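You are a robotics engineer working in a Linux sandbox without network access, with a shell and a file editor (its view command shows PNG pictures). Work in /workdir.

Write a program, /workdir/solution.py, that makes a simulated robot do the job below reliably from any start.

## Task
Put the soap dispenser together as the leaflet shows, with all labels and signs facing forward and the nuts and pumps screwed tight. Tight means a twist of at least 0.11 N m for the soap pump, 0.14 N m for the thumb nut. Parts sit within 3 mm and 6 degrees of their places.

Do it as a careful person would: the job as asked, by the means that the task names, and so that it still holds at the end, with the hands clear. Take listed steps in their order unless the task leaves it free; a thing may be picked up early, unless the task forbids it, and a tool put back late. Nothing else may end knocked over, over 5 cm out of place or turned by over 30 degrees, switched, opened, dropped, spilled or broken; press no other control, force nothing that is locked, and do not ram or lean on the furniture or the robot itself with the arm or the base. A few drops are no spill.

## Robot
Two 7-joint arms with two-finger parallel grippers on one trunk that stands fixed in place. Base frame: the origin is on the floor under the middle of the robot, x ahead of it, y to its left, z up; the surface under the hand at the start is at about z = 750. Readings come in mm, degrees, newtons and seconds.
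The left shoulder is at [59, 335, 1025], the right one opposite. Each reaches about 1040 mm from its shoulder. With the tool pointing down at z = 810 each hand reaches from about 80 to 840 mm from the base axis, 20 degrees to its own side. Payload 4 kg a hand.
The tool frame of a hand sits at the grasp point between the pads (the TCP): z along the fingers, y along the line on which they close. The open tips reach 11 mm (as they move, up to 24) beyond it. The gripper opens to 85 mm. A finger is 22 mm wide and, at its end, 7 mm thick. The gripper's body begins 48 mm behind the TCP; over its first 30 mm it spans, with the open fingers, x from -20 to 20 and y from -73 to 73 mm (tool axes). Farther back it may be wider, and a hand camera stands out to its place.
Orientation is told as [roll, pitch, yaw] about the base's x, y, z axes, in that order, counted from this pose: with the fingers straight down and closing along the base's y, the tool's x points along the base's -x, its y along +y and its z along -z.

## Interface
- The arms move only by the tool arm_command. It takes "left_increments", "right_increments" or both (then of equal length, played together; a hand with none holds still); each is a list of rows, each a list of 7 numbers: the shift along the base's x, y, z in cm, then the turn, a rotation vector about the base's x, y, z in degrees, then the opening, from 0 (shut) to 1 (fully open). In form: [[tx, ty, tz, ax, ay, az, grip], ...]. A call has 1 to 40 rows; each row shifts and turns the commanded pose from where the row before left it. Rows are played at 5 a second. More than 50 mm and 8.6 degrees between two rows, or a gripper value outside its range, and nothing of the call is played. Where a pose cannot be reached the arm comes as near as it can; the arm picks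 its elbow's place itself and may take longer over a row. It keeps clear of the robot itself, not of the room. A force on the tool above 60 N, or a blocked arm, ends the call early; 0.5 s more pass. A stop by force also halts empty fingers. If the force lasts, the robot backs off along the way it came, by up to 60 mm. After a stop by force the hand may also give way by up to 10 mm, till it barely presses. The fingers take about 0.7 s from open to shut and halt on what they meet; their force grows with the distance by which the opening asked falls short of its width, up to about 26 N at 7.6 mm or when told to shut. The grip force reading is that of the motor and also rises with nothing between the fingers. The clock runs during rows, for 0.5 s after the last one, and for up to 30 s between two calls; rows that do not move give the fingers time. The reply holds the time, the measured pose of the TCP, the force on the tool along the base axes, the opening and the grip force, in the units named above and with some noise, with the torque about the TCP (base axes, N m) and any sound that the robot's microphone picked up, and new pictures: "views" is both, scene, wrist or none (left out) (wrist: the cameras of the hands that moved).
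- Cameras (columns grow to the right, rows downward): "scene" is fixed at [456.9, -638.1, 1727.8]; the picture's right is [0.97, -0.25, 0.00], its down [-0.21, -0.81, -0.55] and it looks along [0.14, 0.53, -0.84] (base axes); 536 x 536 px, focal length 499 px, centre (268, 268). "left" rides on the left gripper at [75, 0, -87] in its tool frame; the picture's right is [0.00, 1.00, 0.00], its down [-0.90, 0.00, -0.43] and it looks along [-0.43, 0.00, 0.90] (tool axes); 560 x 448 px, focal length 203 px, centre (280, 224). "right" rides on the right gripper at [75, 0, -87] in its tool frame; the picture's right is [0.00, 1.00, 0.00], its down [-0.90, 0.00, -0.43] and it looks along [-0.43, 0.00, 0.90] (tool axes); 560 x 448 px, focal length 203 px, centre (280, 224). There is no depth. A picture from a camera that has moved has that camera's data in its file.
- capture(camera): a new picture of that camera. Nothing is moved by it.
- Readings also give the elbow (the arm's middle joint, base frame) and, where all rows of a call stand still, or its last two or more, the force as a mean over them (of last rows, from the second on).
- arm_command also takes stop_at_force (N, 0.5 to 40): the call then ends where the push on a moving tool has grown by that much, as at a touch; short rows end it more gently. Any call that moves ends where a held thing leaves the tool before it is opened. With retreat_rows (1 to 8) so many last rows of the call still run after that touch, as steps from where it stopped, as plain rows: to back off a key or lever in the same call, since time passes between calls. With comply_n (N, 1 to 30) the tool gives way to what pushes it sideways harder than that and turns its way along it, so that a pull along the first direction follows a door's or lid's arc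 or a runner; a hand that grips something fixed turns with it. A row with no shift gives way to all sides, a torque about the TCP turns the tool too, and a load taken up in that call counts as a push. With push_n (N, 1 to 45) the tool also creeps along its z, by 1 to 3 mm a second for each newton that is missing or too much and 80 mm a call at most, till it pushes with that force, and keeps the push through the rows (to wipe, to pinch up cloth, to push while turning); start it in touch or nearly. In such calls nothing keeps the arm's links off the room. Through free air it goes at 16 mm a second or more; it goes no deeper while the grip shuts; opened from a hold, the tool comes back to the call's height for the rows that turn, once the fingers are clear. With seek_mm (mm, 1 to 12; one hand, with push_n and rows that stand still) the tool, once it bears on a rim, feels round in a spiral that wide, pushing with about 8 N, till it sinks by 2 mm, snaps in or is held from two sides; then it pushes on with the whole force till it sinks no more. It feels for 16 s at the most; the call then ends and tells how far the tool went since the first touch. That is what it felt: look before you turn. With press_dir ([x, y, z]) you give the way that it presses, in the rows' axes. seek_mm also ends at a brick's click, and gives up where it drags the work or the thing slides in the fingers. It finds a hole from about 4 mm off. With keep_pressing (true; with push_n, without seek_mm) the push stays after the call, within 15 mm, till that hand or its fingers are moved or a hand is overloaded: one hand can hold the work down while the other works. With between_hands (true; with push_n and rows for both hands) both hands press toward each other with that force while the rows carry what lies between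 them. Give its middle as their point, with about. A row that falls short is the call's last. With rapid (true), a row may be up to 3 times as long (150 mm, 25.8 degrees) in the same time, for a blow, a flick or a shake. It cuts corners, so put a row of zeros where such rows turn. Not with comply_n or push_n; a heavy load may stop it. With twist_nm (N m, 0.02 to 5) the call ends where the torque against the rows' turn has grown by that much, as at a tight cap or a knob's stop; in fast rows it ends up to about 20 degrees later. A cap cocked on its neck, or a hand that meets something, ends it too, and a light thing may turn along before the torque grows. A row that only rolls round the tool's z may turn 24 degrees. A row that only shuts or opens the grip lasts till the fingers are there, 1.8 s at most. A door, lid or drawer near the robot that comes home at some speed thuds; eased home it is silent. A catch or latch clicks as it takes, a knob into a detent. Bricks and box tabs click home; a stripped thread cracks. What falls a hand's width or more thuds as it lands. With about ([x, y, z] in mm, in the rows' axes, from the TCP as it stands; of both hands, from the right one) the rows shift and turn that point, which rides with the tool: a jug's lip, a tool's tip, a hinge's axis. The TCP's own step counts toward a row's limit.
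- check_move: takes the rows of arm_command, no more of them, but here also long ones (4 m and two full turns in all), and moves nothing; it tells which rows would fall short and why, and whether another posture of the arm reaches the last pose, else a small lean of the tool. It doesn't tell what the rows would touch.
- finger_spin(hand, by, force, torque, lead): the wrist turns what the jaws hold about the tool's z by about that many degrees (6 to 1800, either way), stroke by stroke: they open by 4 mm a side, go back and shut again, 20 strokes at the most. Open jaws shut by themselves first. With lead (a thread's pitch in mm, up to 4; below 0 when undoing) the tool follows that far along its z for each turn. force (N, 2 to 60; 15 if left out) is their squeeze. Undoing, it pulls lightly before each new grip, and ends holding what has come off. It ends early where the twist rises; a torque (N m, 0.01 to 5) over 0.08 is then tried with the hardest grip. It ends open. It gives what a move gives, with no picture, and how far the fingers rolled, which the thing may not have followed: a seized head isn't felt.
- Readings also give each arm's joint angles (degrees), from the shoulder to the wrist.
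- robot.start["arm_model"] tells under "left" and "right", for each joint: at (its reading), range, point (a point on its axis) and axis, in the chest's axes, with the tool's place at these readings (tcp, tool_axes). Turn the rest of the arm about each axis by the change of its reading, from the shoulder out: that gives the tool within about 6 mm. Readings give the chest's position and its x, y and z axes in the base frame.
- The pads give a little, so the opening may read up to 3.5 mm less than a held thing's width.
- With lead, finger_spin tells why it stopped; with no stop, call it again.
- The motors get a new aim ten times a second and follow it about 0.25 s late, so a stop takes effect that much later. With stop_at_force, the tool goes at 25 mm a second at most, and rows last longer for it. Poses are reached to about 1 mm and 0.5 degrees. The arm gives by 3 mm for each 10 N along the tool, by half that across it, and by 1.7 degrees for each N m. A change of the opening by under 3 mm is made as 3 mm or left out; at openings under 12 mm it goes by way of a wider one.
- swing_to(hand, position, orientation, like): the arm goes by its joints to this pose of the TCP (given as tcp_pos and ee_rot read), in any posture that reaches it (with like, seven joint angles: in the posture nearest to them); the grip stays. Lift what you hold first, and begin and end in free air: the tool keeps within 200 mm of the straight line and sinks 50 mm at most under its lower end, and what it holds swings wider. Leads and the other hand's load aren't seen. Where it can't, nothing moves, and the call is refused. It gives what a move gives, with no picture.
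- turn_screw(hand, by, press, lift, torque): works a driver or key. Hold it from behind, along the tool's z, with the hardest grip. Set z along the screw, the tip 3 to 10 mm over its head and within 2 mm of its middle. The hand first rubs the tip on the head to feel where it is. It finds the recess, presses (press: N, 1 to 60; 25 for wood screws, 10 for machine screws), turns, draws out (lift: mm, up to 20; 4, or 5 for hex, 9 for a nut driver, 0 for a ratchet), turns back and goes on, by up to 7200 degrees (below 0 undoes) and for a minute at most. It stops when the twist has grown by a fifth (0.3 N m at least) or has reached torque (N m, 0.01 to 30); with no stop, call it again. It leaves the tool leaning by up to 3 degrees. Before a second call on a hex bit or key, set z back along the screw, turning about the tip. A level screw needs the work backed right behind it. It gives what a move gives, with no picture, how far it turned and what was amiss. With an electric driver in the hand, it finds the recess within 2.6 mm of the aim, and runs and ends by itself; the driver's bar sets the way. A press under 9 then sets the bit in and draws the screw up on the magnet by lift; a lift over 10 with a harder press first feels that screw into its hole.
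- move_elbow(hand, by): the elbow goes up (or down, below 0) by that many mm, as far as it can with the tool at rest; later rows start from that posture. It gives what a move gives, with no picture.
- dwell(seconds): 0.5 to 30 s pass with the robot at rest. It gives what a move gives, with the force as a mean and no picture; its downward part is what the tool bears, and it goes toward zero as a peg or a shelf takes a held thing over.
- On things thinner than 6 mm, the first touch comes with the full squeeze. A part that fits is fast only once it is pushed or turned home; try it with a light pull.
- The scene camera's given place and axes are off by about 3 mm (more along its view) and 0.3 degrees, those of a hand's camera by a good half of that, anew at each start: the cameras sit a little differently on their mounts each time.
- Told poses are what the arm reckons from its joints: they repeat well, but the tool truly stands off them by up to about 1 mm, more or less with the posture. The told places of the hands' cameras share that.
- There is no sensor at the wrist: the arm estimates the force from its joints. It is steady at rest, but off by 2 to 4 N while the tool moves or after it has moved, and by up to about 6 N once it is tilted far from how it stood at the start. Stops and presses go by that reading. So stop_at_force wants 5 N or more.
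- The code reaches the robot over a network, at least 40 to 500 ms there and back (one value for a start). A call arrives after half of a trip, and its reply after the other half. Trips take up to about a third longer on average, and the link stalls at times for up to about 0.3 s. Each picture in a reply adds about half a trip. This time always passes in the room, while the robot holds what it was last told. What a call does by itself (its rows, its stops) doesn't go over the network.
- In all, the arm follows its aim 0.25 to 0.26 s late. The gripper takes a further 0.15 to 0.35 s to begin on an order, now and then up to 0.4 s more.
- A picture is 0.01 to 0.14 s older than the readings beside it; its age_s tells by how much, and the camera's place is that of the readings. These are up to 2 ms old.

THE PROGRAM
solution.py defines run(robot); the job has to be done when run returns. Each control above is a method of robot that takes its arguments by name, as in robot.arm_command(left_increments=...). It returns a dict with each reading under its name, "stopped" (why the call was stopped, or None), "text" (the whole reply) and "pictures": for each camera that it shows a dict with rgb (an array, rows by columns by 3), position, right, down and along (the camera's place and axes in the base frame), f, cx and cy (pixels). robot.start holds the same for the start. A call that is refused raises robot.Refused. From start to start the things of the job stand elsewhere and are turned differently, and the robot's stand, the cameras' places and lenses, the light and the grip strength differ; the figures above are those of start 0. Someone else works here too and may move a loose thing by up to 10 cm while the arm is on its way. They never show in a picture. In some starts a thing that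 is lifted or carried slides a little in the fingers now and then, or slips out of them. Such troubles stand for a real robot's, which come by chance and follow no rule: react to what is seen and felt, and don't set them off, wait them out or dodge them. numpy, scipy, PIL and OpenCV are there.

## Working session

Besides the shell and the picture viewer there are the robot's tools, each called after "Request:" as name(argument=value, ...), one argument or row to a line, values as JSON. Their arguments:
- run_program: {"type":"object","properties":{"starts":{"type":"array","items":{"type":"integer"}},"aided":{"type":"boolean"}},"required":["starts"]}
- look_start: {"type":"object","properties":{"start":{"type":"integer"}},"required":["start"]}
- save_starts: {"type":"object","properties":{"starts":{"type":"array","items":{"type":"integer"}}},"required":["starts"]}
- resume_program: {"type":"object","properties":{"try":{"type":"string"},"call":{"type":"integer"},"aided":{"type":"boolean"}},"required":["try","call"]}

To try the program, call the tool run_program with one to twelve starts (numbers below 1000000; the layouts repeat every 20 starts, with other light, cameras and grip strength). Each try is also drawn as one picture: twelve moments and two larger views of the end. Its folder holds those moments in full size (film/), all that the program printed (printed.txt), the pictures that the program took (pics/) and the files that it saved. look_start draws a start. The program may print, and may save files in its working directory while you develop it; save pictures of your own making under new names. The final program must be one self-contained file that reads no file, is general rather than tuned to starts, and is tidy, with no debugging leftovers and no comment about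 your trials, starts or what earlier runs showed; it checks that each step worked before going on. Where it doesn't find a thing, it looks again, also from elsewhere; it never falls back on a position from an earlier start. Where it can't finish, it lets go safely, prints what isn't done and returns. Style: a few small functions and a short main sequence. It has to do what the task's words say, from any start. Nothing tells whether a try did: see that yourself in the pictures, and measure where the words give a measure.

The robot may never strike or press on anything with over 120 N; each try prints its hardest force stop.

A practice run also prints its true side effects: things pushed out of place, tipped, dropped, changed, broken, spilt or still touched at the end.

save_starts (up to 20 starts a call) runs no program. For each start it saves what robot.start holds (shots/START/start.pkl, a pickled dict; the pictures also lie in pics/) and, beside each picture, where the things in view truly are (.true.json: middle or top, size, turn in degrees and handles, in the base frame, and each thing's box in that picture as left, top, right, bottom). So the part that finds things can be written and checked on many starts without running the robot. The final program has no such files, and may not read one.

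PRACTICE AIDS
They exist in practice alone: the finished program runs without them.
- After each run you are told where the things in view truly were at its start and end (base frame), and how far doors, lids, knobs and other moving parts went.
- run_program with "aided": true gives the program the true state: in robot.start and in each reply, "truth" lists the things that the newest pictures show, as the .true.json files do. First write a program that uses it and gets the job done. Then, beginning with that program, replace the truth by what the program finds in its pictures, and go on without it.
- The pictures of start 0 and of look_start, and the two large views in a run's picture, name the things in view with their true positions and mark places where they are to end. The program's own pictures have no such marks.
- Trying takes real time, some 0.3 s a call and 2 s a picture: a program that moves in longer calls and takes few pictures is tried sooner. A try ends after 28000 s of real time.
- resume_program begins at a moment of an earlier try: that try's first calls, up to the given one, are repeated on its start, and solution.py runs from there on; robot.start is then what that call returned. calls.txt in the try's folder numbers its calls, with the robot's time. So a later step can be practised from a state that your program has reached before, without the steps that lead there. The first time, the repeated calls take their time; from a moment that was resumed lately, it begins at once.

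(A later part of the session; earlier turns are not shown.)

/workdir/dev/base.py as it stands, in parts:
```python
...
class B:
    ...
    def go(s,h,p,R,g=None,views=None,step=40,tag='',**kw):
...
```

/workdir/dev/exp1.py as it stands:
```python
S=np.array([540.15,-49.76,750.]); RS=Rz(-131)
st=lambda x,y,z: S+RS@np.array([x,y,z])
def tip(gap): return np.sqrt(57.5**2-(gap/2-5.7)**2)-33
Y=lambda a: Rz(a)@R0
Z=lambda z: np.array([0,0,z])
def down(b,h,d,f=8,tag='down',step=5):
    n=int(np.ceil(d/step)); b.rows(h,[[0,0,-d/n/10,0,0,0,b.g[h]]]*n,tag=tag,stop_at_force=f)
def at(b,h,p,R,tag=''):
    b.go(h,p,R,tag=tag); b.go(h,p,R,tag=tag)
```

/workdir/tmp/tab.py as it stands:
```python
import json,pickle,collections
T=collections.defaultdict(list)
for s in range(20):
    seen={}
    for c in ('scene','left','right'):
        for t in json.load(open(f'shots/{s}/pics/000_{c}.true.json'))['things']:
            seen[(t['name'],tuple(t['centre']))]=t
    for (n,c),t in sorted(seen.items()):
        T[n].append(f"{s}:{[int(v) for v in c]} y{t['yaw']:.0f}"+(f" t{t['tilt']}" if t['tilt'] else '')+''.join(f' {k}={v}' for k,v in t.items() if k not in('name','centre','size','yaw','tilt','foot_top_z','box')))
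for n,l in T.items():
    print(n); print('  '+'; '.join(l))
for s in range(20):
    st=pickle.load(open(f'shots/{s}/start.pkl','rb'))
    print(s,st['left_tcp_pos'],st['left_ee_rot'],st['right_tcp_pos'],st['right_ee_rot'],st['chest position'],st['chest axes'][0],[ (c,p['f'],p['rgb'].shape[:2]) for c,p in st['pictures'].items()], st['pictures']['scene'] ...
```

View /workdir/start0/pics/000_scene.png

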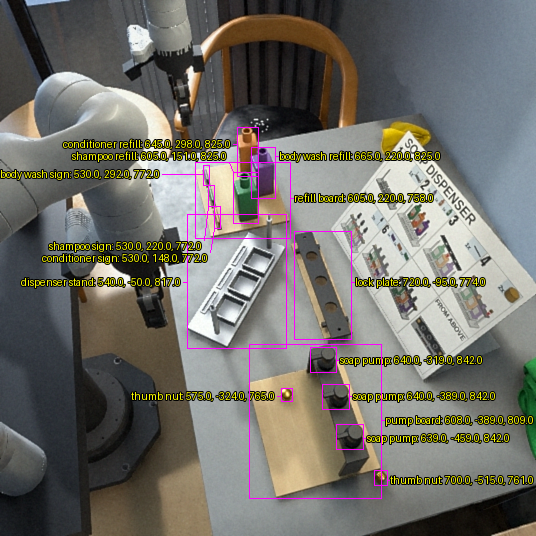

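```bash
cd /workdir && python3 tmp/tab.py | cut -c1-1100; cat shots/0/pics/000_scene.true.json | head -c 1500
```

```text
body wash refill
  0:[665, 220, 825] y-87; 1:[562, 209, 825] y-86; 2:[632, 275, 774] y-18 t90; 3:[515, 220, 825] y-87; 4:[565, 370, 825] y-87; 5:[565, 270, 825] y-87; 6:[565, 320, 825] y-87; 7:[465, 270, 825] y-87; 8:[565, 270, 825] y-87; 9:[615, 170, 825] y-87; 10:[515, 220, 825] y-87; 11:[465, 220, 825] y-87; 12:[465, 270, 825] y-87; 13:[615, 320, 825] y-87; 14:[615, 220, 825] y-87; 15:[514, 204, 825] y-87; 16:[615, 220, 825] y-87; 17:[465, 320, 825] y-87; 18:[565, 370, 825] y-87; 19:[565, 320, 825] y-87
body wash sign
  0:[530, 292, 772] y-90; 1:[426, 279, 772] y-89; 2:[380, 392, 772] y-90; 3:[380, 292, 772] y-90; 4:[430, 442, 772] y-90; 5:[430, 342, 772] y-90; 6:[430, 392, 772] y-90; 7:[330, 342, 772] y-90; 8:[430, 342, 772] y-90; 9:[480, 242, 772] y-90; 10:[380, 292, 772] y-90; 11:[330, 292, 772] y-90; 12:[330, 342, 772] y-90; 13:[480, 392, 772] y-90; 14:[480, 292, 772] y-90; 15:[379, 277, 772] y-90; 16:[480, 292, 772] y-90; 17:[330, 392, 772] y-90; 18:[430, 442, 772] y-90; 19:[430, 392, 772] y-90
conditioner refill
  0:[645, 298, 825] y-95; 1:[541, 287, 825] y-94; 2:[495, 398, 825] y-95; 3:[495, 298, 825] y-95; 4:[545, 448, 825] y-95; 5:[545, 348, 825] y-95; 6:[545, 398, 825] y-95; 7:[445, 348, 825] y-95; 8:[545, 348, 825] y-95; 9:[717, 132, 817] y87; 10:[495, 298, 825] y-95; 11:[445, 298, 825] y-95; 12:[445, 348, 825] y-95; 13:[595, 398, 825] y-95; 14:[595, 298, 825] y-95; 15:[494, 282, 825] y-95; 16:[595, 298, 825] y-95; 17:[445, 398, 825] y-95; 18:[545, 448, 825] y-95; 19:[545, 398, 825] y-95
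conditioner sign
  0:[530, 148, 772] y-90; 1:[428, 135, 772] y-89; 2:[380, 248, 772] y-90; 3:[380, 148, 772] y-90; 4:[430, 298, 772] y-90; 5:[430, 198, 772] y-90; 6:[430, 248, 772] y-90; 7:[330, 198, 772] y-90; 8:[430, 198, 772] y-90; 9:[480, 98, 772] y-90; 10:[380, 148, 772] y-90; 11:[330, 148, 772] y-90; 12:[330, 198, 772] y-90; 13:[480, 248, 772] y-90; 14:[480, 148, 772] y-90; 15:[379, 133, 772] y-90; 16:[480, 148, 772] y-90; 17:[330, 248, 772] y-90; 18:[430, 298, 772] y-90; 19:[430, 248, 772] y-90
dispenser stand
  0:[540, -50, 817] y-131; 1:[470, -117, 817] y92; 2:[407, -11, 817] y-103; 3:[377, -69, 817] y-123; 4:[430, 54, 817] y-112; 5:[449, -37, 817] y-81; 6:[427, -35, 817] y-135; 7:[406, -63, 817] y96; 8:[453, -29, 817] y100; 9:[488, -113, 817] y61; 10:[388, -97, 817] y-89; 11:[330, -76, 817] y-138; 12:[360, -35, 817] y91; 13:[558, -24, 817] y-88; 14:[494, -58, 817] y-51; 15:[386, -96, 817] y105; 16:[529, -120, 817] y-78; 17:[333, -16, 817] y-61; 18:[441, 35, 817] y-118; 19:[469, -6, 817] y-88
lock plate
  0:[720, -95, 774] y-90; 1:[600, -83, 774] y-83; 2:[549, -4, 774] y-96; 3:[565, -89, 774] y-87; 4:[634, 59, 774] y-90; 5:[616, -18, 774] y-80; 6:[628, -21, 774] y-92; 7:[520, -45, 774] y-90; 8:[605, -13, 774] y-77; 9:[660, -141, 774] y-90; 10:[539, -58, 774] y-91; 11:[520, -95, 774] y-90; 12:[526, -33, 774] y-87; 13:[702, -47, 774] y-81; 14:[682, -92, 774] y-90; 15:[557, -78, 774] y-88; 16:[664, -110, 774] y-93; 17:[501, -7, 774] y-90; 18:[612, 63, 774] y-90; 19:[597, -8, 774] y-82
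pump board
  0:[608, -389, 809] y-90; 1:[501, -409, 809] y-99; 2:[474, -320, 809] y-92; 3:[470, -372, 809] y-96; 4:[426, -231, 809] y-90; 5:[504, -380, 809] y-82; 6:[500, -307, 809] y-89; 7:[450, -370, 809] y-80; 8:[518, -356, 809] y-103; 9:[585, -423, 809] y-95; 10:[455, -405, 809] y-90; 11:[431, -383, 809] y-103; 12:[388, -395, 809] y-96; 13:[566, -332, 809] y-99; 14:[575, -396, 809] y-90; 15:[489, -394, 809] y-91; 16:[558, -425, 809] y-99; 17:[385, -314, 809] y-101; 18:[491, -285, 809] y-102; 19:[489, -342, 809] y-103
refill board
  0:[605, 220, 758] y-90; 1:[502, 208, 758] y-89; 2:[455, 320, 758] y-90; 3:[455, 220, 758] y-90; 4:[505, 370, 758] y-90; 5:[505, 270, 758] y-90; 6:[505, 320, 758] y-90; 7:[405, 270, 758] y-90; 9:[555, 170, 758] y-90; 11:[405, 220, 758] y-90; 12:[405, 270, 758] y-90; 13:[555, 320, 758] y-90; 14:[555, 220, 758] y-90; 15:[454, 204, 758] y-90; 16:[555, 220, 758] y-90; 17:[405, 320, 758] y-90; 18:[505, 370, 758] y-90; 19:[505, 320, 758] y-90
shampoo refill
  0:[605, 151, 825] y-177; 1:[533, 130, 825] y-83; 2:[484, 214, 825] y97; 3:[435, 199, 825] y74; 4:[560, 166, 779] y-177 t90; 5:[474, 162, 825] y81; 6:[543, 128, 774] y178 t90; 7:[471, 170, 825] y-169; 8:[585, 193, 825] y130; 9:[541, 178, 825] y117; 10:[447, 132, 825] y-164; 11:[392, 215, 825] y68; 12:[461, 76, 778] y-179 t90; 13:[542, 256, 825] y-1; 14:[545, 210, 825] y-81; 15:[484, 126, 825] y-84; 16:[646, 125, 825] y18; 17:[470, 237, 825] y-84; 18:[490, 289, 825] y110; 19:[604, 243, 825] y53
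shampoo sign
  0:[530, 220, 772] y-90; 1:[427, 207, 772] y-89; 2:[380, 320, 772] y-90; 3:[380, 220, 772] y-90; 4:[430, 370, 772] y-90; 5:[430, 270, 772] y-90; 6:[430, 320, 772] y-90; 7:[330, 270, 772] y-90; 8:[430, 270, 772] y-90; 9:[480, 170, 772] y-90; 10:[380, 220, 772] y-90; 11:[330, 220, 772] y-90; 12:[330, 270, 772] y-90; 13:[480, 320, 772] y-90; 14:[480, 220, 772] y-90; 15:[379, 205, 772] y-90; 16:[480, 220, 772] y-90; 17:[330, 320, 772] y-90; 18:[430, 370, 772] y-90; 19:[430, 320, 772] y-90
soap pump
  0:[639, -459, 842] y-90; 0:[640, -389, 842] y-90; 0:[640, -319, 842] y-90; 1:[522, -483, 842] y-99; 1:[533, -414, 842] y-99; 1:[543, -345, 842] y-99; 2:[504, -391, 842] y-92; 2:[506, -321, 842] y-92; 2:[509, -251, 842] y-92; 3:[495, -445, 842] y-96; 3:[501, -375, 842] y-96; 3:[508, -306, 842] y-96; 4:[457, -301, 842] y-90; 4:[458, -231, 842] y-90; 4:[459, -161, 842] y-90; 5:[526, -306, 842] y-82; 5:[536, -375, 842] y-82; 5:[546, -445, 842] y-82; 6:[531, -237, 842] y-89; 6:[532, -307, 842] y-89; 6:[533, -377, 842] y-89; 7:[469, -295, 842] y-80; 7:[482, -364, 842] y-80; 7:[494, -433, 842] y-80; 8:[533, -432, 842] y-103; 8:[549, -364, 842] y-103; 8:[565, -295, 842] y-103; 9:[611, -495, 842] y-95; 9:[617, -425, 842] y-95; 9:[622, -355, 842] y-95; 10:[487, -475, 842] y-90; 10:[487, -405, 842] y-90; 10:[487, -335, 842] y-90; 11:[447, -459, 842] y-103; 11:[462, -390, 842] y-103; 11:[477, -322, 842] y-103; 12:[412, -468, 842] y-96; 12:[420, -398, 842] y-96; 12:[427, -329, 842] y-96; 13:[586, -407, 842] y-99; 13:[597, -337, 842] y-99; 13:[609, -268, 842] y-99; 14:[607, -466, 842] y-90; 14:[
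thumb nut
  0:[575, -324, 765] y157; 0:[700, -515, 761] y26 t86; 1:[417, -482, 765] y130; 2:[305, -388, 757] y-42; 2:[565, -267, 765] y-155; 3:[346, -393, 757] y-119; 3:[369, -470, 765] y-142; 4:[408, -369, 757] y0; 4:[456, -370, 757] y76; 5:[440, -473, 765] y37; 5:[500, -238, 757] y-119; 6:[614, -331, 757] y27; 6:[631, -262, 757] y38; 7:[404, -360, 765] y137; 7:[414, -470, 765] y156; 8:[410, -421, 765] y3; 8:[447, -294, 765] y-6; 9:[447, -340, 757] y10; 9:[450, -414, 757] y-53; 10:[357, -281, 761] y-173 t86; 10:[510, -285, 762] y179 t27; 11:[276, -298, 757] y-115; 11:[423, -316, 765] y-93; 12:[285, -289, 761] y-94 t86; 12:[485, -240, 757] y-132; 13:[488, -216, 765] y167; 13:[664, -348, 765] y45; 14:[485, -525, 757] y-119; 14:[509, -309, 765] y-163; 15:[410, -485, 765] y139; 15:[490, -523, 757] y172; 16:[489, -419, 765] y-175; 16:[636, -488, 765] y-92; 17:[310, -236, 765] y171; 17:[514, -421, 757] y123; 18:[406, -365, 765] y53; 18:[593, -278, 765] y-2; 19:[480, -269, 765] y17
dispenser leaflet
  1:[808, -133, 883] y-95; 3:[755, -184, 883] y-98; 10:[751, -161, 883] y-90; 19:[820, -76, 883] y-106
plate rest
  1:[600, -83, 760] y-83; 2:[549, -4, 760] y-96; 4:[634, 59, 760] y-90; 5:[616, -18, 760] y-80; 6:[628, -21, 760] y-92; 7:[520, -45, 760] y-90; 8:[605, -13, 760] y-77; 9:[660, -141, 760] y-90; 10:[539, -58, 760] y-91; 11:[520, -95, 760] y-90; 12:[526, -33, 760] y-87; 15:[557, -78, 760] y-88; 17:[501, -7, 760] y-90; 18:[612, 63, 760] y-90; 19:[597, -8, 760] y-82
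0 [497.0, 220.2, 1055.1] [0.0, 0.0, 0.0] [389.5, -245.4, 1108.3] [0.0, -0.1, 0.0] [0.1, 0.0, 1024.8] [1.0, 0.0004, 0.0] [('scene', 498.6, (536, 536)), ('right', 202.9, (448, 560)), ('left', 202.9, (448, 560))] [ 456.9 -638.1 1727.8]
1 [442.7, 123.1, 1076.9] [0.0, 0.0, 0.0] [467.5, -277.2, 1057.4] [0.0, 0.0, 0.0] [0.0, -0.2, 1024.8] [1.0, 0.0004, 0.0] [('scene', 679.5, (536, 536)), ('right', 202.9, (448, 560)), ('left', 202.9, (448, 560))] [ 228.3  651.5 1478.8]
2 [463.3, 284.1, 1084.0] [-0.2, 0.0, 0.1] [428.9, -165.7, 1129.4] [0.0, 0.0, 0.1] [0.1, 0.1, 1025.0] [1.0, 0.0004, 0.0] [('scene', 551.2, (536, 536)), ('right', 202.9, (448, 560)), ('left', 202.9, (448, 560))] [ 257.  -787.3 1400.5]
3 [450.8, 91.8, 1079.6] [0.0, 0.0, 0.0] [504.8, -351.6, 1070.2] [0.0, 0.1, 0.1] [0.1, -0.0, 1025.0] [1.0, 0.0004, 0.0] [('scene', 578.7, (536, 536)), ('right', 202.9, (448, 560)), ('left', 202.9, (448, 560))] [ 161.6 -762.  1553.1]
4 [409.4, 210.4, 1084.0] [0.1, -0.1, 0.0] [363.7, -95.8, 1138.3] [0.1, -0.1, 0.0] [-0.2, 0.1, 1024.8] [1.0, 0.0, 0.0] [('scene', 563.8, (536, 536)), ('right', 202.9, (448, 560)), ('left', 202.9, (448, 560))] [ 313.3  811.7 1515.9]
5 [415.0, 197.7, 1086.4] [0.0, -0.1, -0.1] [405.2, -217.9, 1095.7] [0.0, 0.0, 0.0] [0.0, -0.1, 1024.9] [1.0, 0.0004, 0.0] [('scene', 736.3, (536, 536)), ('right', 202.9, (448, 560)), ('left', 202.9, (448, 560))] [  -4.5 -947.2 2299.3]
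6 [430.3, 161.2, 1138.1] [0.0, 0.0, 0.0] [443.3, -119.3, 1051.6] [0.0, 0.1, 0.0] [-0.0, 0.1, 1024.8] [1.0, 0.0004, 0.0] [('scene', 736.3, (536, 536)), ('right', 202.9, (448, 560)), ('left', 202.9, (448, 560))] [   85.3 -1391.4  1748.6]
7 [428.1, 167.2, 1065.1] [0.0, 0.0, 0.0] [416.6, -195.5, 1075.4] [-0.1, -0.1, 0.0] [0.0, 0.0, 1024.9] [1.0, 0.0, 0.0] [('scene', 554.3, (536, 536)), ('right', 202.9, (448, 560)), ('left', 202.9, (448, 560))] [ 257.7 -827.8 1463.1]
8 [352.9, 132.4, 1155.5] [0.0, -0.1, 0.2] [426.5, -171.7, 1103.9] [0.0, 0.0, 0.0] [-0.0, -0.2, 1024.9] [1.0, 0.0004, 0.0] [('scene', 568.2, (536, 536)), ('right', 202.9, (448, 560)), ('left', 202.9, (448, 560))] [ 317.4 -811.5 1397. ]
9 [448.8, 98.7, 1081.4] [-0.1, 0.0, -0.1] [447.4, -308.9, 1079.7] [-0.2, -0.1, -0.1] [-0.1, 0.1, 1024.7] [1.0, 0.0004, 0.0] [('scene', 736.3, (536, 536)), ('right', 202.9, (448, 560)), ('left', 202.9, (448, 560))] [  177.2 -1131.9  1609.7]
10 [443.2, 123.9, 1130.2] [0.0, -0.2, 0.2] [475.8, -262.4, 1074.1] [0.1, 0.0, -0.1] [-0.0, -0.1, 1024.7] [1.0, 0.0004, 0.0] [('scene', 460.8, (536, 536)), ('right', 202.9, (448, 560)), ('left', 202.9, (448, 560))] [ 101.8   98.5 1805. ]
11 [367.3, 80.7, 1150.3] [0.0, 0.0, 0.0] [392.6, -239.2, 1147.0] [0.1, -0.1, 0.1] [0.1, 0.2, 1024.7] [1.0, 0.0004, 0.0] [('scene', 526.7, (536, 536)), ('right', 202.9, (448, 560)), ('left', 202.9, (448, 560))] [ 278.9 -722.  1561.4]
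12 [433.4, 153.2, 1061.7] [0.0, -0.1, -0.2] [411.0, -206.1, 1084.3] [0.0, 0.0, 0.0] [-0.0, -0.1, 1024.8] [1.0, 0.0004, 0.0] [('scene', 674.7, (536, 536)), ('right', 202.9, (448, 560)), ('left', 202.9, (448, 560))] [ 187.9 -743.1 1545.4]
13 [429.9, 163.3, 1099.1] [-0.1, 0.2, 0.0] [416.1, -196.2, 1121.9] [0.1, -0.1, 0.0] [0.1, 0.1, 1024.9] [1.0, 0.0, 0.0] [('scene', 618.5, (536, 536)), ('right', 202.9, (448, 560)), ('left', 202.9, (448, 560))] [ 101.   818.8 1141.3]
14 [501.1, 209.2, 1053.9] [-0.1, 0.1, 0.0] [398.3, -228.9, 1135.8] [0.0, -0.1, 0.2] [0.1, -0.1, 1024.7] [1.0, 0.0004, 0.0] [('scene', 571.7, (536, 536)), ('right', 202.9, (448, 560)), ('left', 202.9, (448, 560))] [ 220.8 -776.7 1532.4]
15 [448.0, 105.7, 1132.5] [0.0, 0.0, 0.1] [444.6, -312.6, 1080.3] [0.0, 0.0, 0.0] [-0.2, 0.2, 1024.9] [1.0, 0.0004, 0.0] [('scene', 594.0, (536, 536)), ('right', 202.9, (448, 560)), ('left', 202.9, (448, 560))] [ 335.4 -984.5 1267.2]
16 [442.5, 124.7, 1075.8] [0.0, 0.0, -0.1] [395.7, -235.0, 1108.0] [-0.2, -0.3, 0.1] [0.1, 0.0, 1024.8] [1.0, 0.0004, 0.0] [('scene', 482.5, (536, 536)), ('right', 202.9, (448, 560)), ('left', 202.9, (448, 560))] [   3.1 -863.4 1133.4]
17 [425.3, 174.8, 1062.1] [0.0, 0.0, 0.0] [424.5, -176.6, 1081.3] [0.0, 0.0, 0.1] [0.0, -0.2, 1024.9] [1.0, 0.0004, 0.0] [('scene', 704.5, (536, 536)), ('right', 202.9, (448, 560)), ('left', 202.9, (448, 560))] [  79.  -866.8 1276.2]
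18 [416.1, 195.1, 1070.6] [0.0, 0.0, 0.0] [425.0, -173.9, 1147.0] [0.1, 0.0, 0.0] [-0.0, 0.0, 1024.8] [1.0, 0.0004, 0.0] [('scene', 632.5, (536, 536)), ('right', 202.9, (448, 560)), ('left', 202.9, (448, 560))] [ 198.6 -593.8 1617.2]
19 [408.2, 211.0, 1113.6] [0.0, 0.0, 0.0] [497.9, -217.6, 1048.8] [0.0, 0.0, 0.1] [-0.1, 0.2, 1024.9] [1.0, 0.0004, 0.0] [('scene', 491.6, (536, 536)), ('right', 202.9, (448, 560)), ('left', 202.9, (448, 560))] [ -21.9 -308.8 1748.1]
{"time_s": 0.0, "things": [{"name": "dispenser stand", "centre": [540.0, -50.0, 817.0], "size": [290.0, 100.0, 135.0], "yaw": -131.0, "tilt": 0, "foot_top_z": [750.0, 885.0], "box": [187, 214, 286, 348]}, {"name": "shampoo refill", "centre": [605.0, 151.0, 825.0], "size": [48.0, 48.0, 135.0], "yaw": -177.0, "tilt": 0, "foot_top_z": [758.0, 893.0], "box": [233, 172, 258, 223]}, {"name": "shampoo sign", "centre": [530.0, 220.0, 772.0], "size": [52.0, 4.0, 28.0], "yaw": -90.0, "tilt": 0, "foot_top_z": [758.0, 786.0], "box": [208, 185, 214, 206]}, {"name": "conditioner refill", "centre": [645.0, 298.0, 825.0], "size": [48.0, 48.0, 135.0], "yaw": -95.0, "tilt": 0, "foot_top_z": [758.0, 893.0], "box": [237, 127, 258, 176]}, {"name": "conditioner sign", "centre": [530.0, 148.0, 772.0], "size": [52.0, 4.0, 28.0], "yaw": -90.0, "tilt": 0, "foot_top_z": [758.0, 786.0], "box": [214, 206, 220, 228]}, {"name": "body wash refill", "centre": [665.0, 220.0, 825.0], "size": [48.0, 48.0, 135.0], "yaw": -87.0, "tilt": 0, "foot_top_z": [758.0, 893.0], "box": [251, 147, 275, 198]}, {"name": "body wash sign", "centre": [530.0, 292.0, 772.0], "size": [52.0, 4.0, 28.0], "yaw": -90.0, "tilt": 0, "foot_top_z": [758.0, 786.0], "box": [203, 165, 209, 185]}, {"name": "lock plate", "centre": [720.0, -95.0, 774.0], "size": [280.0, 44.0, 8.0],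 "yaw": -90.0, "tilt": 0, "foot_top_z": [770.0, 778.0], "box": [294, 231, 351, 339]}, {"name": "soap pump", "centre": [640.0, -319.0, 842.0], "size": [32.0, 48.0, 144.
```

```bash
cd /workdir && cat tmp/mont.py; cat tmp/c3.py; ls runs/005_start0 runs/005_start0/pics | head -60; ls runs/002_start13 runs/002_start13/*; ls runs/003_start0/pics runs/004_start0/pics | head -60
```

```text
import sys
from PIL import Image
# usage: mont.py out cols scale crop(l,t,r,b or -) files...
out,cols,sc,crop=sys.argv[1],int(sys.argv[2]),float(sys.argv[3]),sys.argv[4]
ims=[Image.open(f).convert('RGB') for f in sys.argv[5:]]
if crop!='-': ims=[i.crop(tuple(map(int,crop.split(',')))) for i in ims]
ims=[i.resize((int(i.width*sc),int(i.height*sc)),Image.LANCZOS) for i in ims]
w=max(i.width for i in ims);h=max(i.height for i in ims)
M=Image.new('RGB',(w*cols,h*((len(ims)+cols-1)//cols)))
for k,i in enumerate(ims): M.paste(i,(w*(k%cols),h*(k//cols)))
M.save(out)
import sys; sys.path.insert(0,'dev'); sys.path.insert(0,'tmp')
from c1 import *
MR=twist([-1.24,-1.87,-1.28,.3,-.02,.13])
def F(P,n,z): return frame([P[n+'x'],P[n+'y'],z],Rz(P[n+'a']))
def pump(P):
    s=Shape(); s.cyl(0,0,0,P['ch'],P['cr']); s.cyl(0,0,P['ch'],P['h0'],P['sr'],(0,0)); s.cyl(0,0,P['h0'],P['h1'],P['hr'])
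    s.cyl(0,0,P['t0'],-20,P['tr'],(1,0)); s.box((0,-P['sl']/2-5,P['sz']),(P['sw'],P['sl']/2-5,P['sh'])); return s.done()
def rack(P):
    s=Shape(); s.box((0,0,4),(110,100,4)); s.box((0,P['ry'],118-P['rt']/2),(P['rx'],P['rw'],P['rt']/2))
    for k in(-1,1): s.box((k*(P['rx']-P['lt']/2),P['ry'],60),(P['lt']/2,P['rw'],52))
    return s.done()
x0=dict(Rx=608,Ry=-389,Ra=-90,ry=32,rt=6,rx=110,rw=22,lt=6,ch=20,cr=16,h0=29,h1=46,hr=12,sr=4,t0=-98,tr=2,sl=32,sz=39,sw=4,sh=4,ax=640,ay=-319,aa=-90,bx=640,by=-389,ba=-90,cx=639.5,cy=-459,ca=-90)
def build(P,v):
    p=pump(P)
    return v.tool@NOM@MR,[(rack(P),F(P,'R',750),True)]+[(p,F(P,n,868),True) for n in'abc']+[(hand(v.gap),v.tool,False)]
vs=[V(i) for i in range(16,25)]
P,obs=calib(vs,build,x0,{k:3 for k in x0},iters=(5,4,3,2,2,2,1.5))
ims=[draw(vs[3],obs,3,g=.5)[::-1,::-1][:420],draw(vs[5],obs,3,g=.5)[::-1,::-1][:420]]
def plate(P):
    s=Shape(); s.box((0,0,4),(P['hx'],P['hy'],4))
    for z in (0,8)[1:]:
        for x in(-1,0,1): s.ring(x*P['p'],0,z,P['r1'])
        for x in(-1,1): s.ring(x*P['q'],0,z,P['r2'])
    return s.done()
x0=dict(px=720,py=-95,pa=-90,hx=140,hy=22,p=70,q=125,r1=13.5,r2=3.8)
vs=[V(i) for i in (25,26,27,11,12)]
P,obs=calib(vs,lambda P,v:(v.tool@NOM@MR,[(plate(P),F(P,'p',770),True),(hand(v.gap),v.tool,False)]),x0,{})
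ims.append(draw(vs[1],obs,3,g=.6))
def bottle(P):
    s=Shape(); s.box((0,0,P['bh']/2),(P['w'],P['w'],P['bh']/2),P['rr']); s.cyl(0,0,P['bh'],P['nh'],P['nr']); s.ring(0,0,P['nh'],P['ni'])
    for k in(-1,1): s.line((k*P['lw'],-24.2,P['l0']+1),(k*P['lw'],-24.2,P['l1']-1))
    for z in(P['l0'],P['l1']): s.line((-P['lw']+1,-24.2,z),(P['lw']-1,-24.2,z))
    return s.done()
def board(P):
    s=Shape(); s.box((0,0,4),(115,100,4))
    for k in(-1,0,1):
        s.box((k*72,-75,8+P['oh']/2),(P['ox'],P['oy'],P['oh']/2)); s.box((k*72,-75,22),(26,2,14))
    return s.done()
x0=dict(ax=605,ay=151,aa=-177,bx=645,by=298,ba=-95,cx=665,cy=220,ca=-87,Bx=605,By=220,Ba=-90,bh=106,w=24,rr=3,nh=135,nr=11,ni=8.5,lw=20,l0=35,l1=92,oh=8,ox=30,oy=5); sig={'bh':5,'l0':5,'l1':5}
mount0('left',x0,sig)
for k in x0:
    if k.startswith('left'): x0[k]=P0[k]
def build(P,v):
    p=bottle(P)
    return v.tool@NOM@mount(P,'left'),[(board(P),F(P,'B',750),True)]+[(p,F(P,n,758),True) for n in'abc']+[(hand(v.gap),v.tool,False),(stand(tuple(D.items())),frame([540.15,-49.76,750],Rz(-131)),True)]
vs=[V(i) for i in range(29,38)]
P,obs=calib(vs,build,x0,sig,iters=(6,5,4,3,2,2,2,1.5))
ims.append(draw(vs[2],[o for o in obs if o[1]<4],3)[::-1,::-1][:420])
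mont([i[:,:900] for i in ims],2,'tmp/a.png')
runs/005_start0:
calls.txt
film
film.png
log.pkl
pics
printed.txt
solution.py

runs/005_start0/pics:
000_left.json
000_left.png
000_right.json
000_right.png
000_scene.json
000_scene.png
002_left.json
002_left.png
003_left.json
003_left.png
005_left.json
005_left.png
006_right.json
006_right.png
007_right.json
007_right.png
009_right.json
009_right.png
010_right.json
010_right.png
011_right.json
011_right.png
012_right.json
012_right.png
014_right.json
014_right.png
015_right.json
015_right.png
016_right.json
016_right.png
018_right.json
018_right.png
019_right.json
019_right.png
020_right.json
020_right.png
022_right.json
022_right.png
023_right.json
023_right.png
025_right.json
025_right.png
026_right.json
026_right.png
027_right.json
027_right.png
029_right.json
029_right.png
030_right.json
030_right.png
runs/002_start13:
pics

runs/002_start13/pics:
000_left.json
000_left.png
000_right.json
000_right.png
000_scene.json
000_scene.png
runs/003_start0/pics:
000_left.json
000_left.png
000_right.json
000_right.png
000_scene.json
000_scene.png
001_left.json
001_left.png
002_right.json
002_right.png
003_right.json
003_right.png
005_right.json
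005_right.png
006_right.json
006_right.png
008_right.json
008_right.png
009_right.json
009_right.png
010_right.json
010_right.png
012_right.json
012_right.png
013_right.json
013_right.png
014_right.json
014_right.png
016_left.json
016_left.png
017_left.json
017_left.png

runs/004_start0/pics:
000_left.json
000_left.png
000_right.json
000_right.png
000_scene.json
000_scene.png
003_right.json
003_right.png
005_right.json
005_right.png
006_right.json
006_right.png
011_left.json
011_left.png
014_left.json
014_left.png
017_left.json
017_left.png
019_left.json
019_left.png
020_right.json
020_right.png
022_left.json
022_left.png
023_right.json
```

```bash
cd /workdir && P=runs/005_start0/pics; ls $P | grep png | tr '\n' ' '; python3 tmp/mont.py tmp/a.png 3 0.83 - $P/000_left.png $P/000_right.png $P/006_right.png $P/010_right.png $P/014_right.png $P/016_right.png $P/019_right.png $P/023_right.png $P/026_right.png
```

```text
000_left.png 000_right.png 000_scene.png 002_left.png 003_left.png 005_left.png 006_right.png 007_right.png 009_right.png 010_right.png 011_right.png 012_right.png 014_right.png 015_right.png 016_right.png 018_right.png 019_right.png 020_right.png 022_right.png 023_right.png 025_right.png 026_right.png 027_right.png 029_right.png 030_right.png 031_right.png 033_right.png 034_right.png 036_right.png 037_right.png 040_left.png 041_left.png 042_left.png 044_left.png 045_left.png 046_left.png 048_left.png 049_left.png 050_left.png 
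```

View /workdir/tmp/a.png

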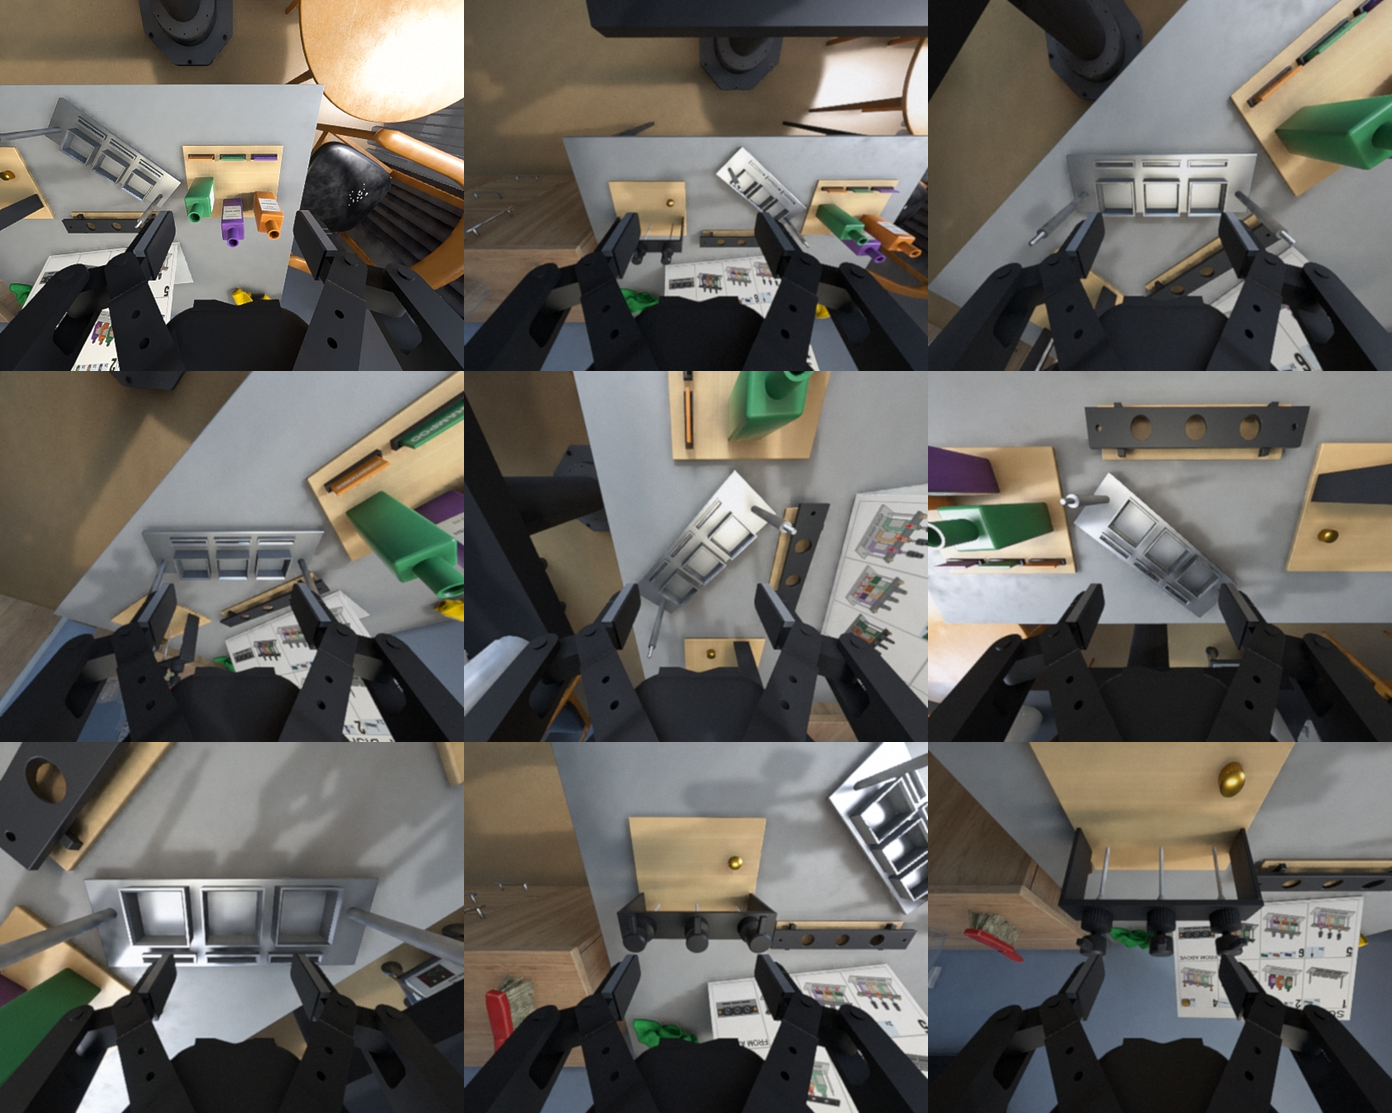

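```bash
cd /workdir && cat dev/base.py dev/exp1.py - > solution.py <<'EOF'
import time
def run(robot):
    b=B(robot); h='right'
    print({k:v for k,v in robot.start['arm_model']['right'].items()} if isinstance(robot.start['arm_model']['right'],dict) else robot.start['arm_model']['right'])
    def show(tag): 
        r=b.r; print(tag,r['time'],r['right_tcp_pos'],r['right_ee_rot'],r['right_ft_force'],r['right_ft_torque'],r['right_joint angles'][6],r['right_elbow'],r['left_tcp_pos'])
    b.rep=lambda *a:None
    b.go('left',[330,420,1150],Y(0)); print(b.r['left_joint angles'],b.r['left_elbow'])
    b.go(h,[500,-100,980],Y(-90)); show('go')
    for k in range(5): b.rows(h,[[0,0,0,0,0,0,1]]); show('zero')
    for k in range(5): b.rows(h,[[.03,0,0,0,0,0,1]]); show('x+.3')
    for k in range(4): b.rows(h,[[0,0,0,0,0,.2,1]]); show('rz+.2')
    for k in range(4): b.rows(h,[[0,0,-1,0,0,0,1]]); show('z-10')
    for k in range(4): b.rows(h,[[0,0,.5,0,0,0,1]]*2+[[0]*6+[1]]*2); show('z+10 wait')
    for k in range(3): b.rows(h,[[0,0,-.5,0,0,0,1]]*2,stop_at_force=8); show('z-10 guard')
    for k in range(4): b.go(h,[500,-100,980],Y(-90)); show('go')
    for rows in ([[0,0,0,0,0,-200,1]],[[0,0,0,0,0,200,1]],[[0,0,0,0,0,-100,1]]*3,[[0,0,0,0,0,100,1]]*2,[[30,0,10,0,0,0,1]],[[0,40,0,0,0,0,1]],[[-17,52,17,0,0,0,1]]):
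        t=time.time()
        try: r=robot.check_move(right_increments=rows); print(rows,{k:v for k,v in r.items() if k!='pictures'},time.time()-t)
        except robot.Refused as e: print('refused',e)
    b.rows(h,[[0]*6+[1]]); show('after checks')
EOF
```

```text
(no output)
```

Request:
run_program(
  starts=[0],
  aided=true,
)

```text
start 0: the program ran to its end; ended at 35 s after 39 calls; force stops 0; side effects: none; picture: runs/013_start0/film.png
truly, at the start (base frame, mm): dispenser stand middle [540.0, -50.0, 817.0], turned -131.0 degrees; shampoo refill middle [605.0, 151.0, 825.0], turned -177.0 degrees; shampoo sign middle [530.0, 220.0, 772.0], turned -90.0 degrees; conditioner refill middle [645.0, 298.0, 825.0], turned -95.0 degrees; conditioner sign middle [530.0, 148.0, 772.0], turned -90.0 degrees; body wash refill middle [665.0, 220.0, 825.0], turned -87.0 degrees; body wash sign middle [530.0, 292.0, 772.0], turned -90.0 degrees; lock plate middle [720.0, -95.0, 774.0], turned -90.0 degrees; soap pump middle [640.0, -319.0, 842.0], turned -90.0 degrees; soap pump middle [640.0, -389.0, 842.0], turned -90.0 degrees; soap pump middle [639.0, -459.0, 842.0], turned -90.0 degrees; thumb nut middle [700.0, -515.0, 761.0], turned 26.0 degrees; thumb nut middle [575.0, -324.0, 765.0], turned 157.0 degrees; refill board middle [605.0, 220.0, 758.0], turned -90.0 degrees; pump board middle [608.0, -389.0, 809.0], turned -90.0 degrees
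truly, at the end (base frame, mm): dispenser stand middle [540.0, -50.0, 817.0], turned -131.0 degrees; shampoo refill middle [605.0, 151.0, 825.0], turned -177.0 degrees; shampoo sign middle [530.0, 220.0, 772.0], turned -90.0 degrees; conditioner refill middle [645.0, 298.0, 825.0], turned -95.0 degrees; conditioner sign middle [530.0, 148.0, 772.0], turned -90.0 degrees; body wash refill middle [665.0, 220.0, 825.0], turned -87.0 degrees; body wash sign middle [530.0, 292.0, 772.0], turned -90.0 degrees; lock plate middle [720.0, -95.0, 774.0], turned -90.0 degrees; soap pump middle [640.0, -319.0, 842.0], turned -90.0 degrees; soap pump middle [640.0, -389.0, 842.0], turned -90.0 degrees; soap pump middle [639.0, -459.0, 842.0], turned -90.0 degrees; thumb nut middle [700.0, -515.0, 761.0], turned 26.0 degrees; thumb nut middle [575.0, -324.0, 765.0], turned 157.0 degrees; plate rest middle [720.0, -95.0, 760.0], turned -90.0 degrees; pump board middle [608.0, -389.0, 809.0], turned -90.0 degrees; refill board middle [605.0, 220.0, 758.0], turned -90.0 degrees
 the last pose from here)', 'truth': [{'name': 'dispenser stand', 'centre': [540.0, -50.0, 817.0], 'size': [290.0, 100.0, 135.0], 'yaw': -131.0, 'tilt': 0, 'foot_top_z': [750.0, 885.0]}, {'name': 'shampoo refill', 'centre': [605.0, 151.0, 825.0], 'size': [48.0, 48.0, 135.0], 'yaw': -177.0, 'tilt': 0, 'foot_top_z': [758.0, 893.0]}, {'name': 'shampoo sign', 'centre': [530.0, 220.0, 772.0], 'size': [52.0, 4.0, 28.0], 'yaw': -90.0, 'tilt': 0, 'foot_top_z': [758.0, 786.0]}, {'name': 'conditioner refill', 'centre': [645.0, 298.0, 825.0], 'size': [48.0, 48.0, 135.0], 'yaw': -95.0, 'tilt': 0, 'foot_top_z': [758.0, 893.0]}, {'name': 'conditioner sign', 'centre': [530.0, 148.0, 772.0], 'size': [52.0, 4.0, 28.0], 'yaw':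 -90.0, 'tilt': 0, 'foot_top_z': [758.0, 786.0]}, {'name': 'body wash refill', 'centre': [665.0, 220.0, 825.0], 'size': [48.0, 48.0, 135.0], 'yaw': -87.0, 'tilt': 0, 'foot_top_z': [758.0, 893.0]}, {'name': 'body wash sign', 'centre': [530.0, 292.0, 772.0], 'size': [52.0, 4.0, 28.0], 'yaw': -90.0, 'tilt': 0, 'foot_top_z': [758.0, 786.0]}, {'name': 'lock plate', 'centre': [720.0, -95.0, 774.0], 'size': [280.0, 44.0, 8.0], 'yaw': -90.0, 'tilt': 0, 'foot_top_z': [770.0, 778.0]}, {'name': 'soap pump', 'centre': [640.0, -319.0, 842.0], 'size': [32.0, 48.0, 144.0], 'yaw': -90.0, 'tilt': 0, 'foot_top_z': [770.0, 914.0]}, {'name': 'soap pump', 'centre': [640.0, -389.0, 842.0], 'size': [32.0, 48.0, 144.0], 'yaw': -90.0, 'tilt': 0, 'foot_top_z': [770.0, 914.0]}, {'name': 'soap pump', 'centre': [639.0, -459.0, 842.0], 'size': [32.0, 48.0, 144.0], 'yaw': -90.0, 'tilt': 0, 'foot_top_z': [770.0, 914.0]}, {'name': 'thumb nut', 'centre': [700.0, -515.0, 761.0], 'size': [22.0, 22.0, 15.0], 'yaw': 26.0, 'tilt': 86, 'foot_top_z': [746.0, 776.0]}, {'name': 'thumb nut', 'centre': [575.0, -324.0, 765.0], 'size': [22.0, 22.0, 15.0], 'yaw': 157.0, 'tilt': 0, 'foot_top_z': [758.0, 773.0]}, {'name': 'plate rest', 'centre': [720.0, -95.0, 760.0], 'size': [260.0, 65.0, 20.0], 'yaw': -90.0, 'tilt': 0, 'foot_top_z': [750.0, 770.0]}, {'name': 'pump board', 'centre': [608.0, -389.0, 809.0], 'size': [220.0, 200.0, 118.0], 'yaw': -90.0, 'tilt': 0, 'foot_top_z': [750.0, 868.0]}, {'name': 'refill board', 'centre': [605.0, 220.0, 758.0], 'size': [230.0, 200.0, 16.0], 'yaw': -90.0, 'tilt': 0, 'foot_top_z': [750.0, 766.0]}]} 0.2538259029388428
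after checks 35.3 [500.0, -99.7, 980.1] [-0.3, 0.1, -89.8] [-0.6, 2.2, 2.7] [-0.41, -0.08, -0.06] 43.5 [297.8, -325.9, 1371.9] [329.6, 419.7, 1150.4]
```

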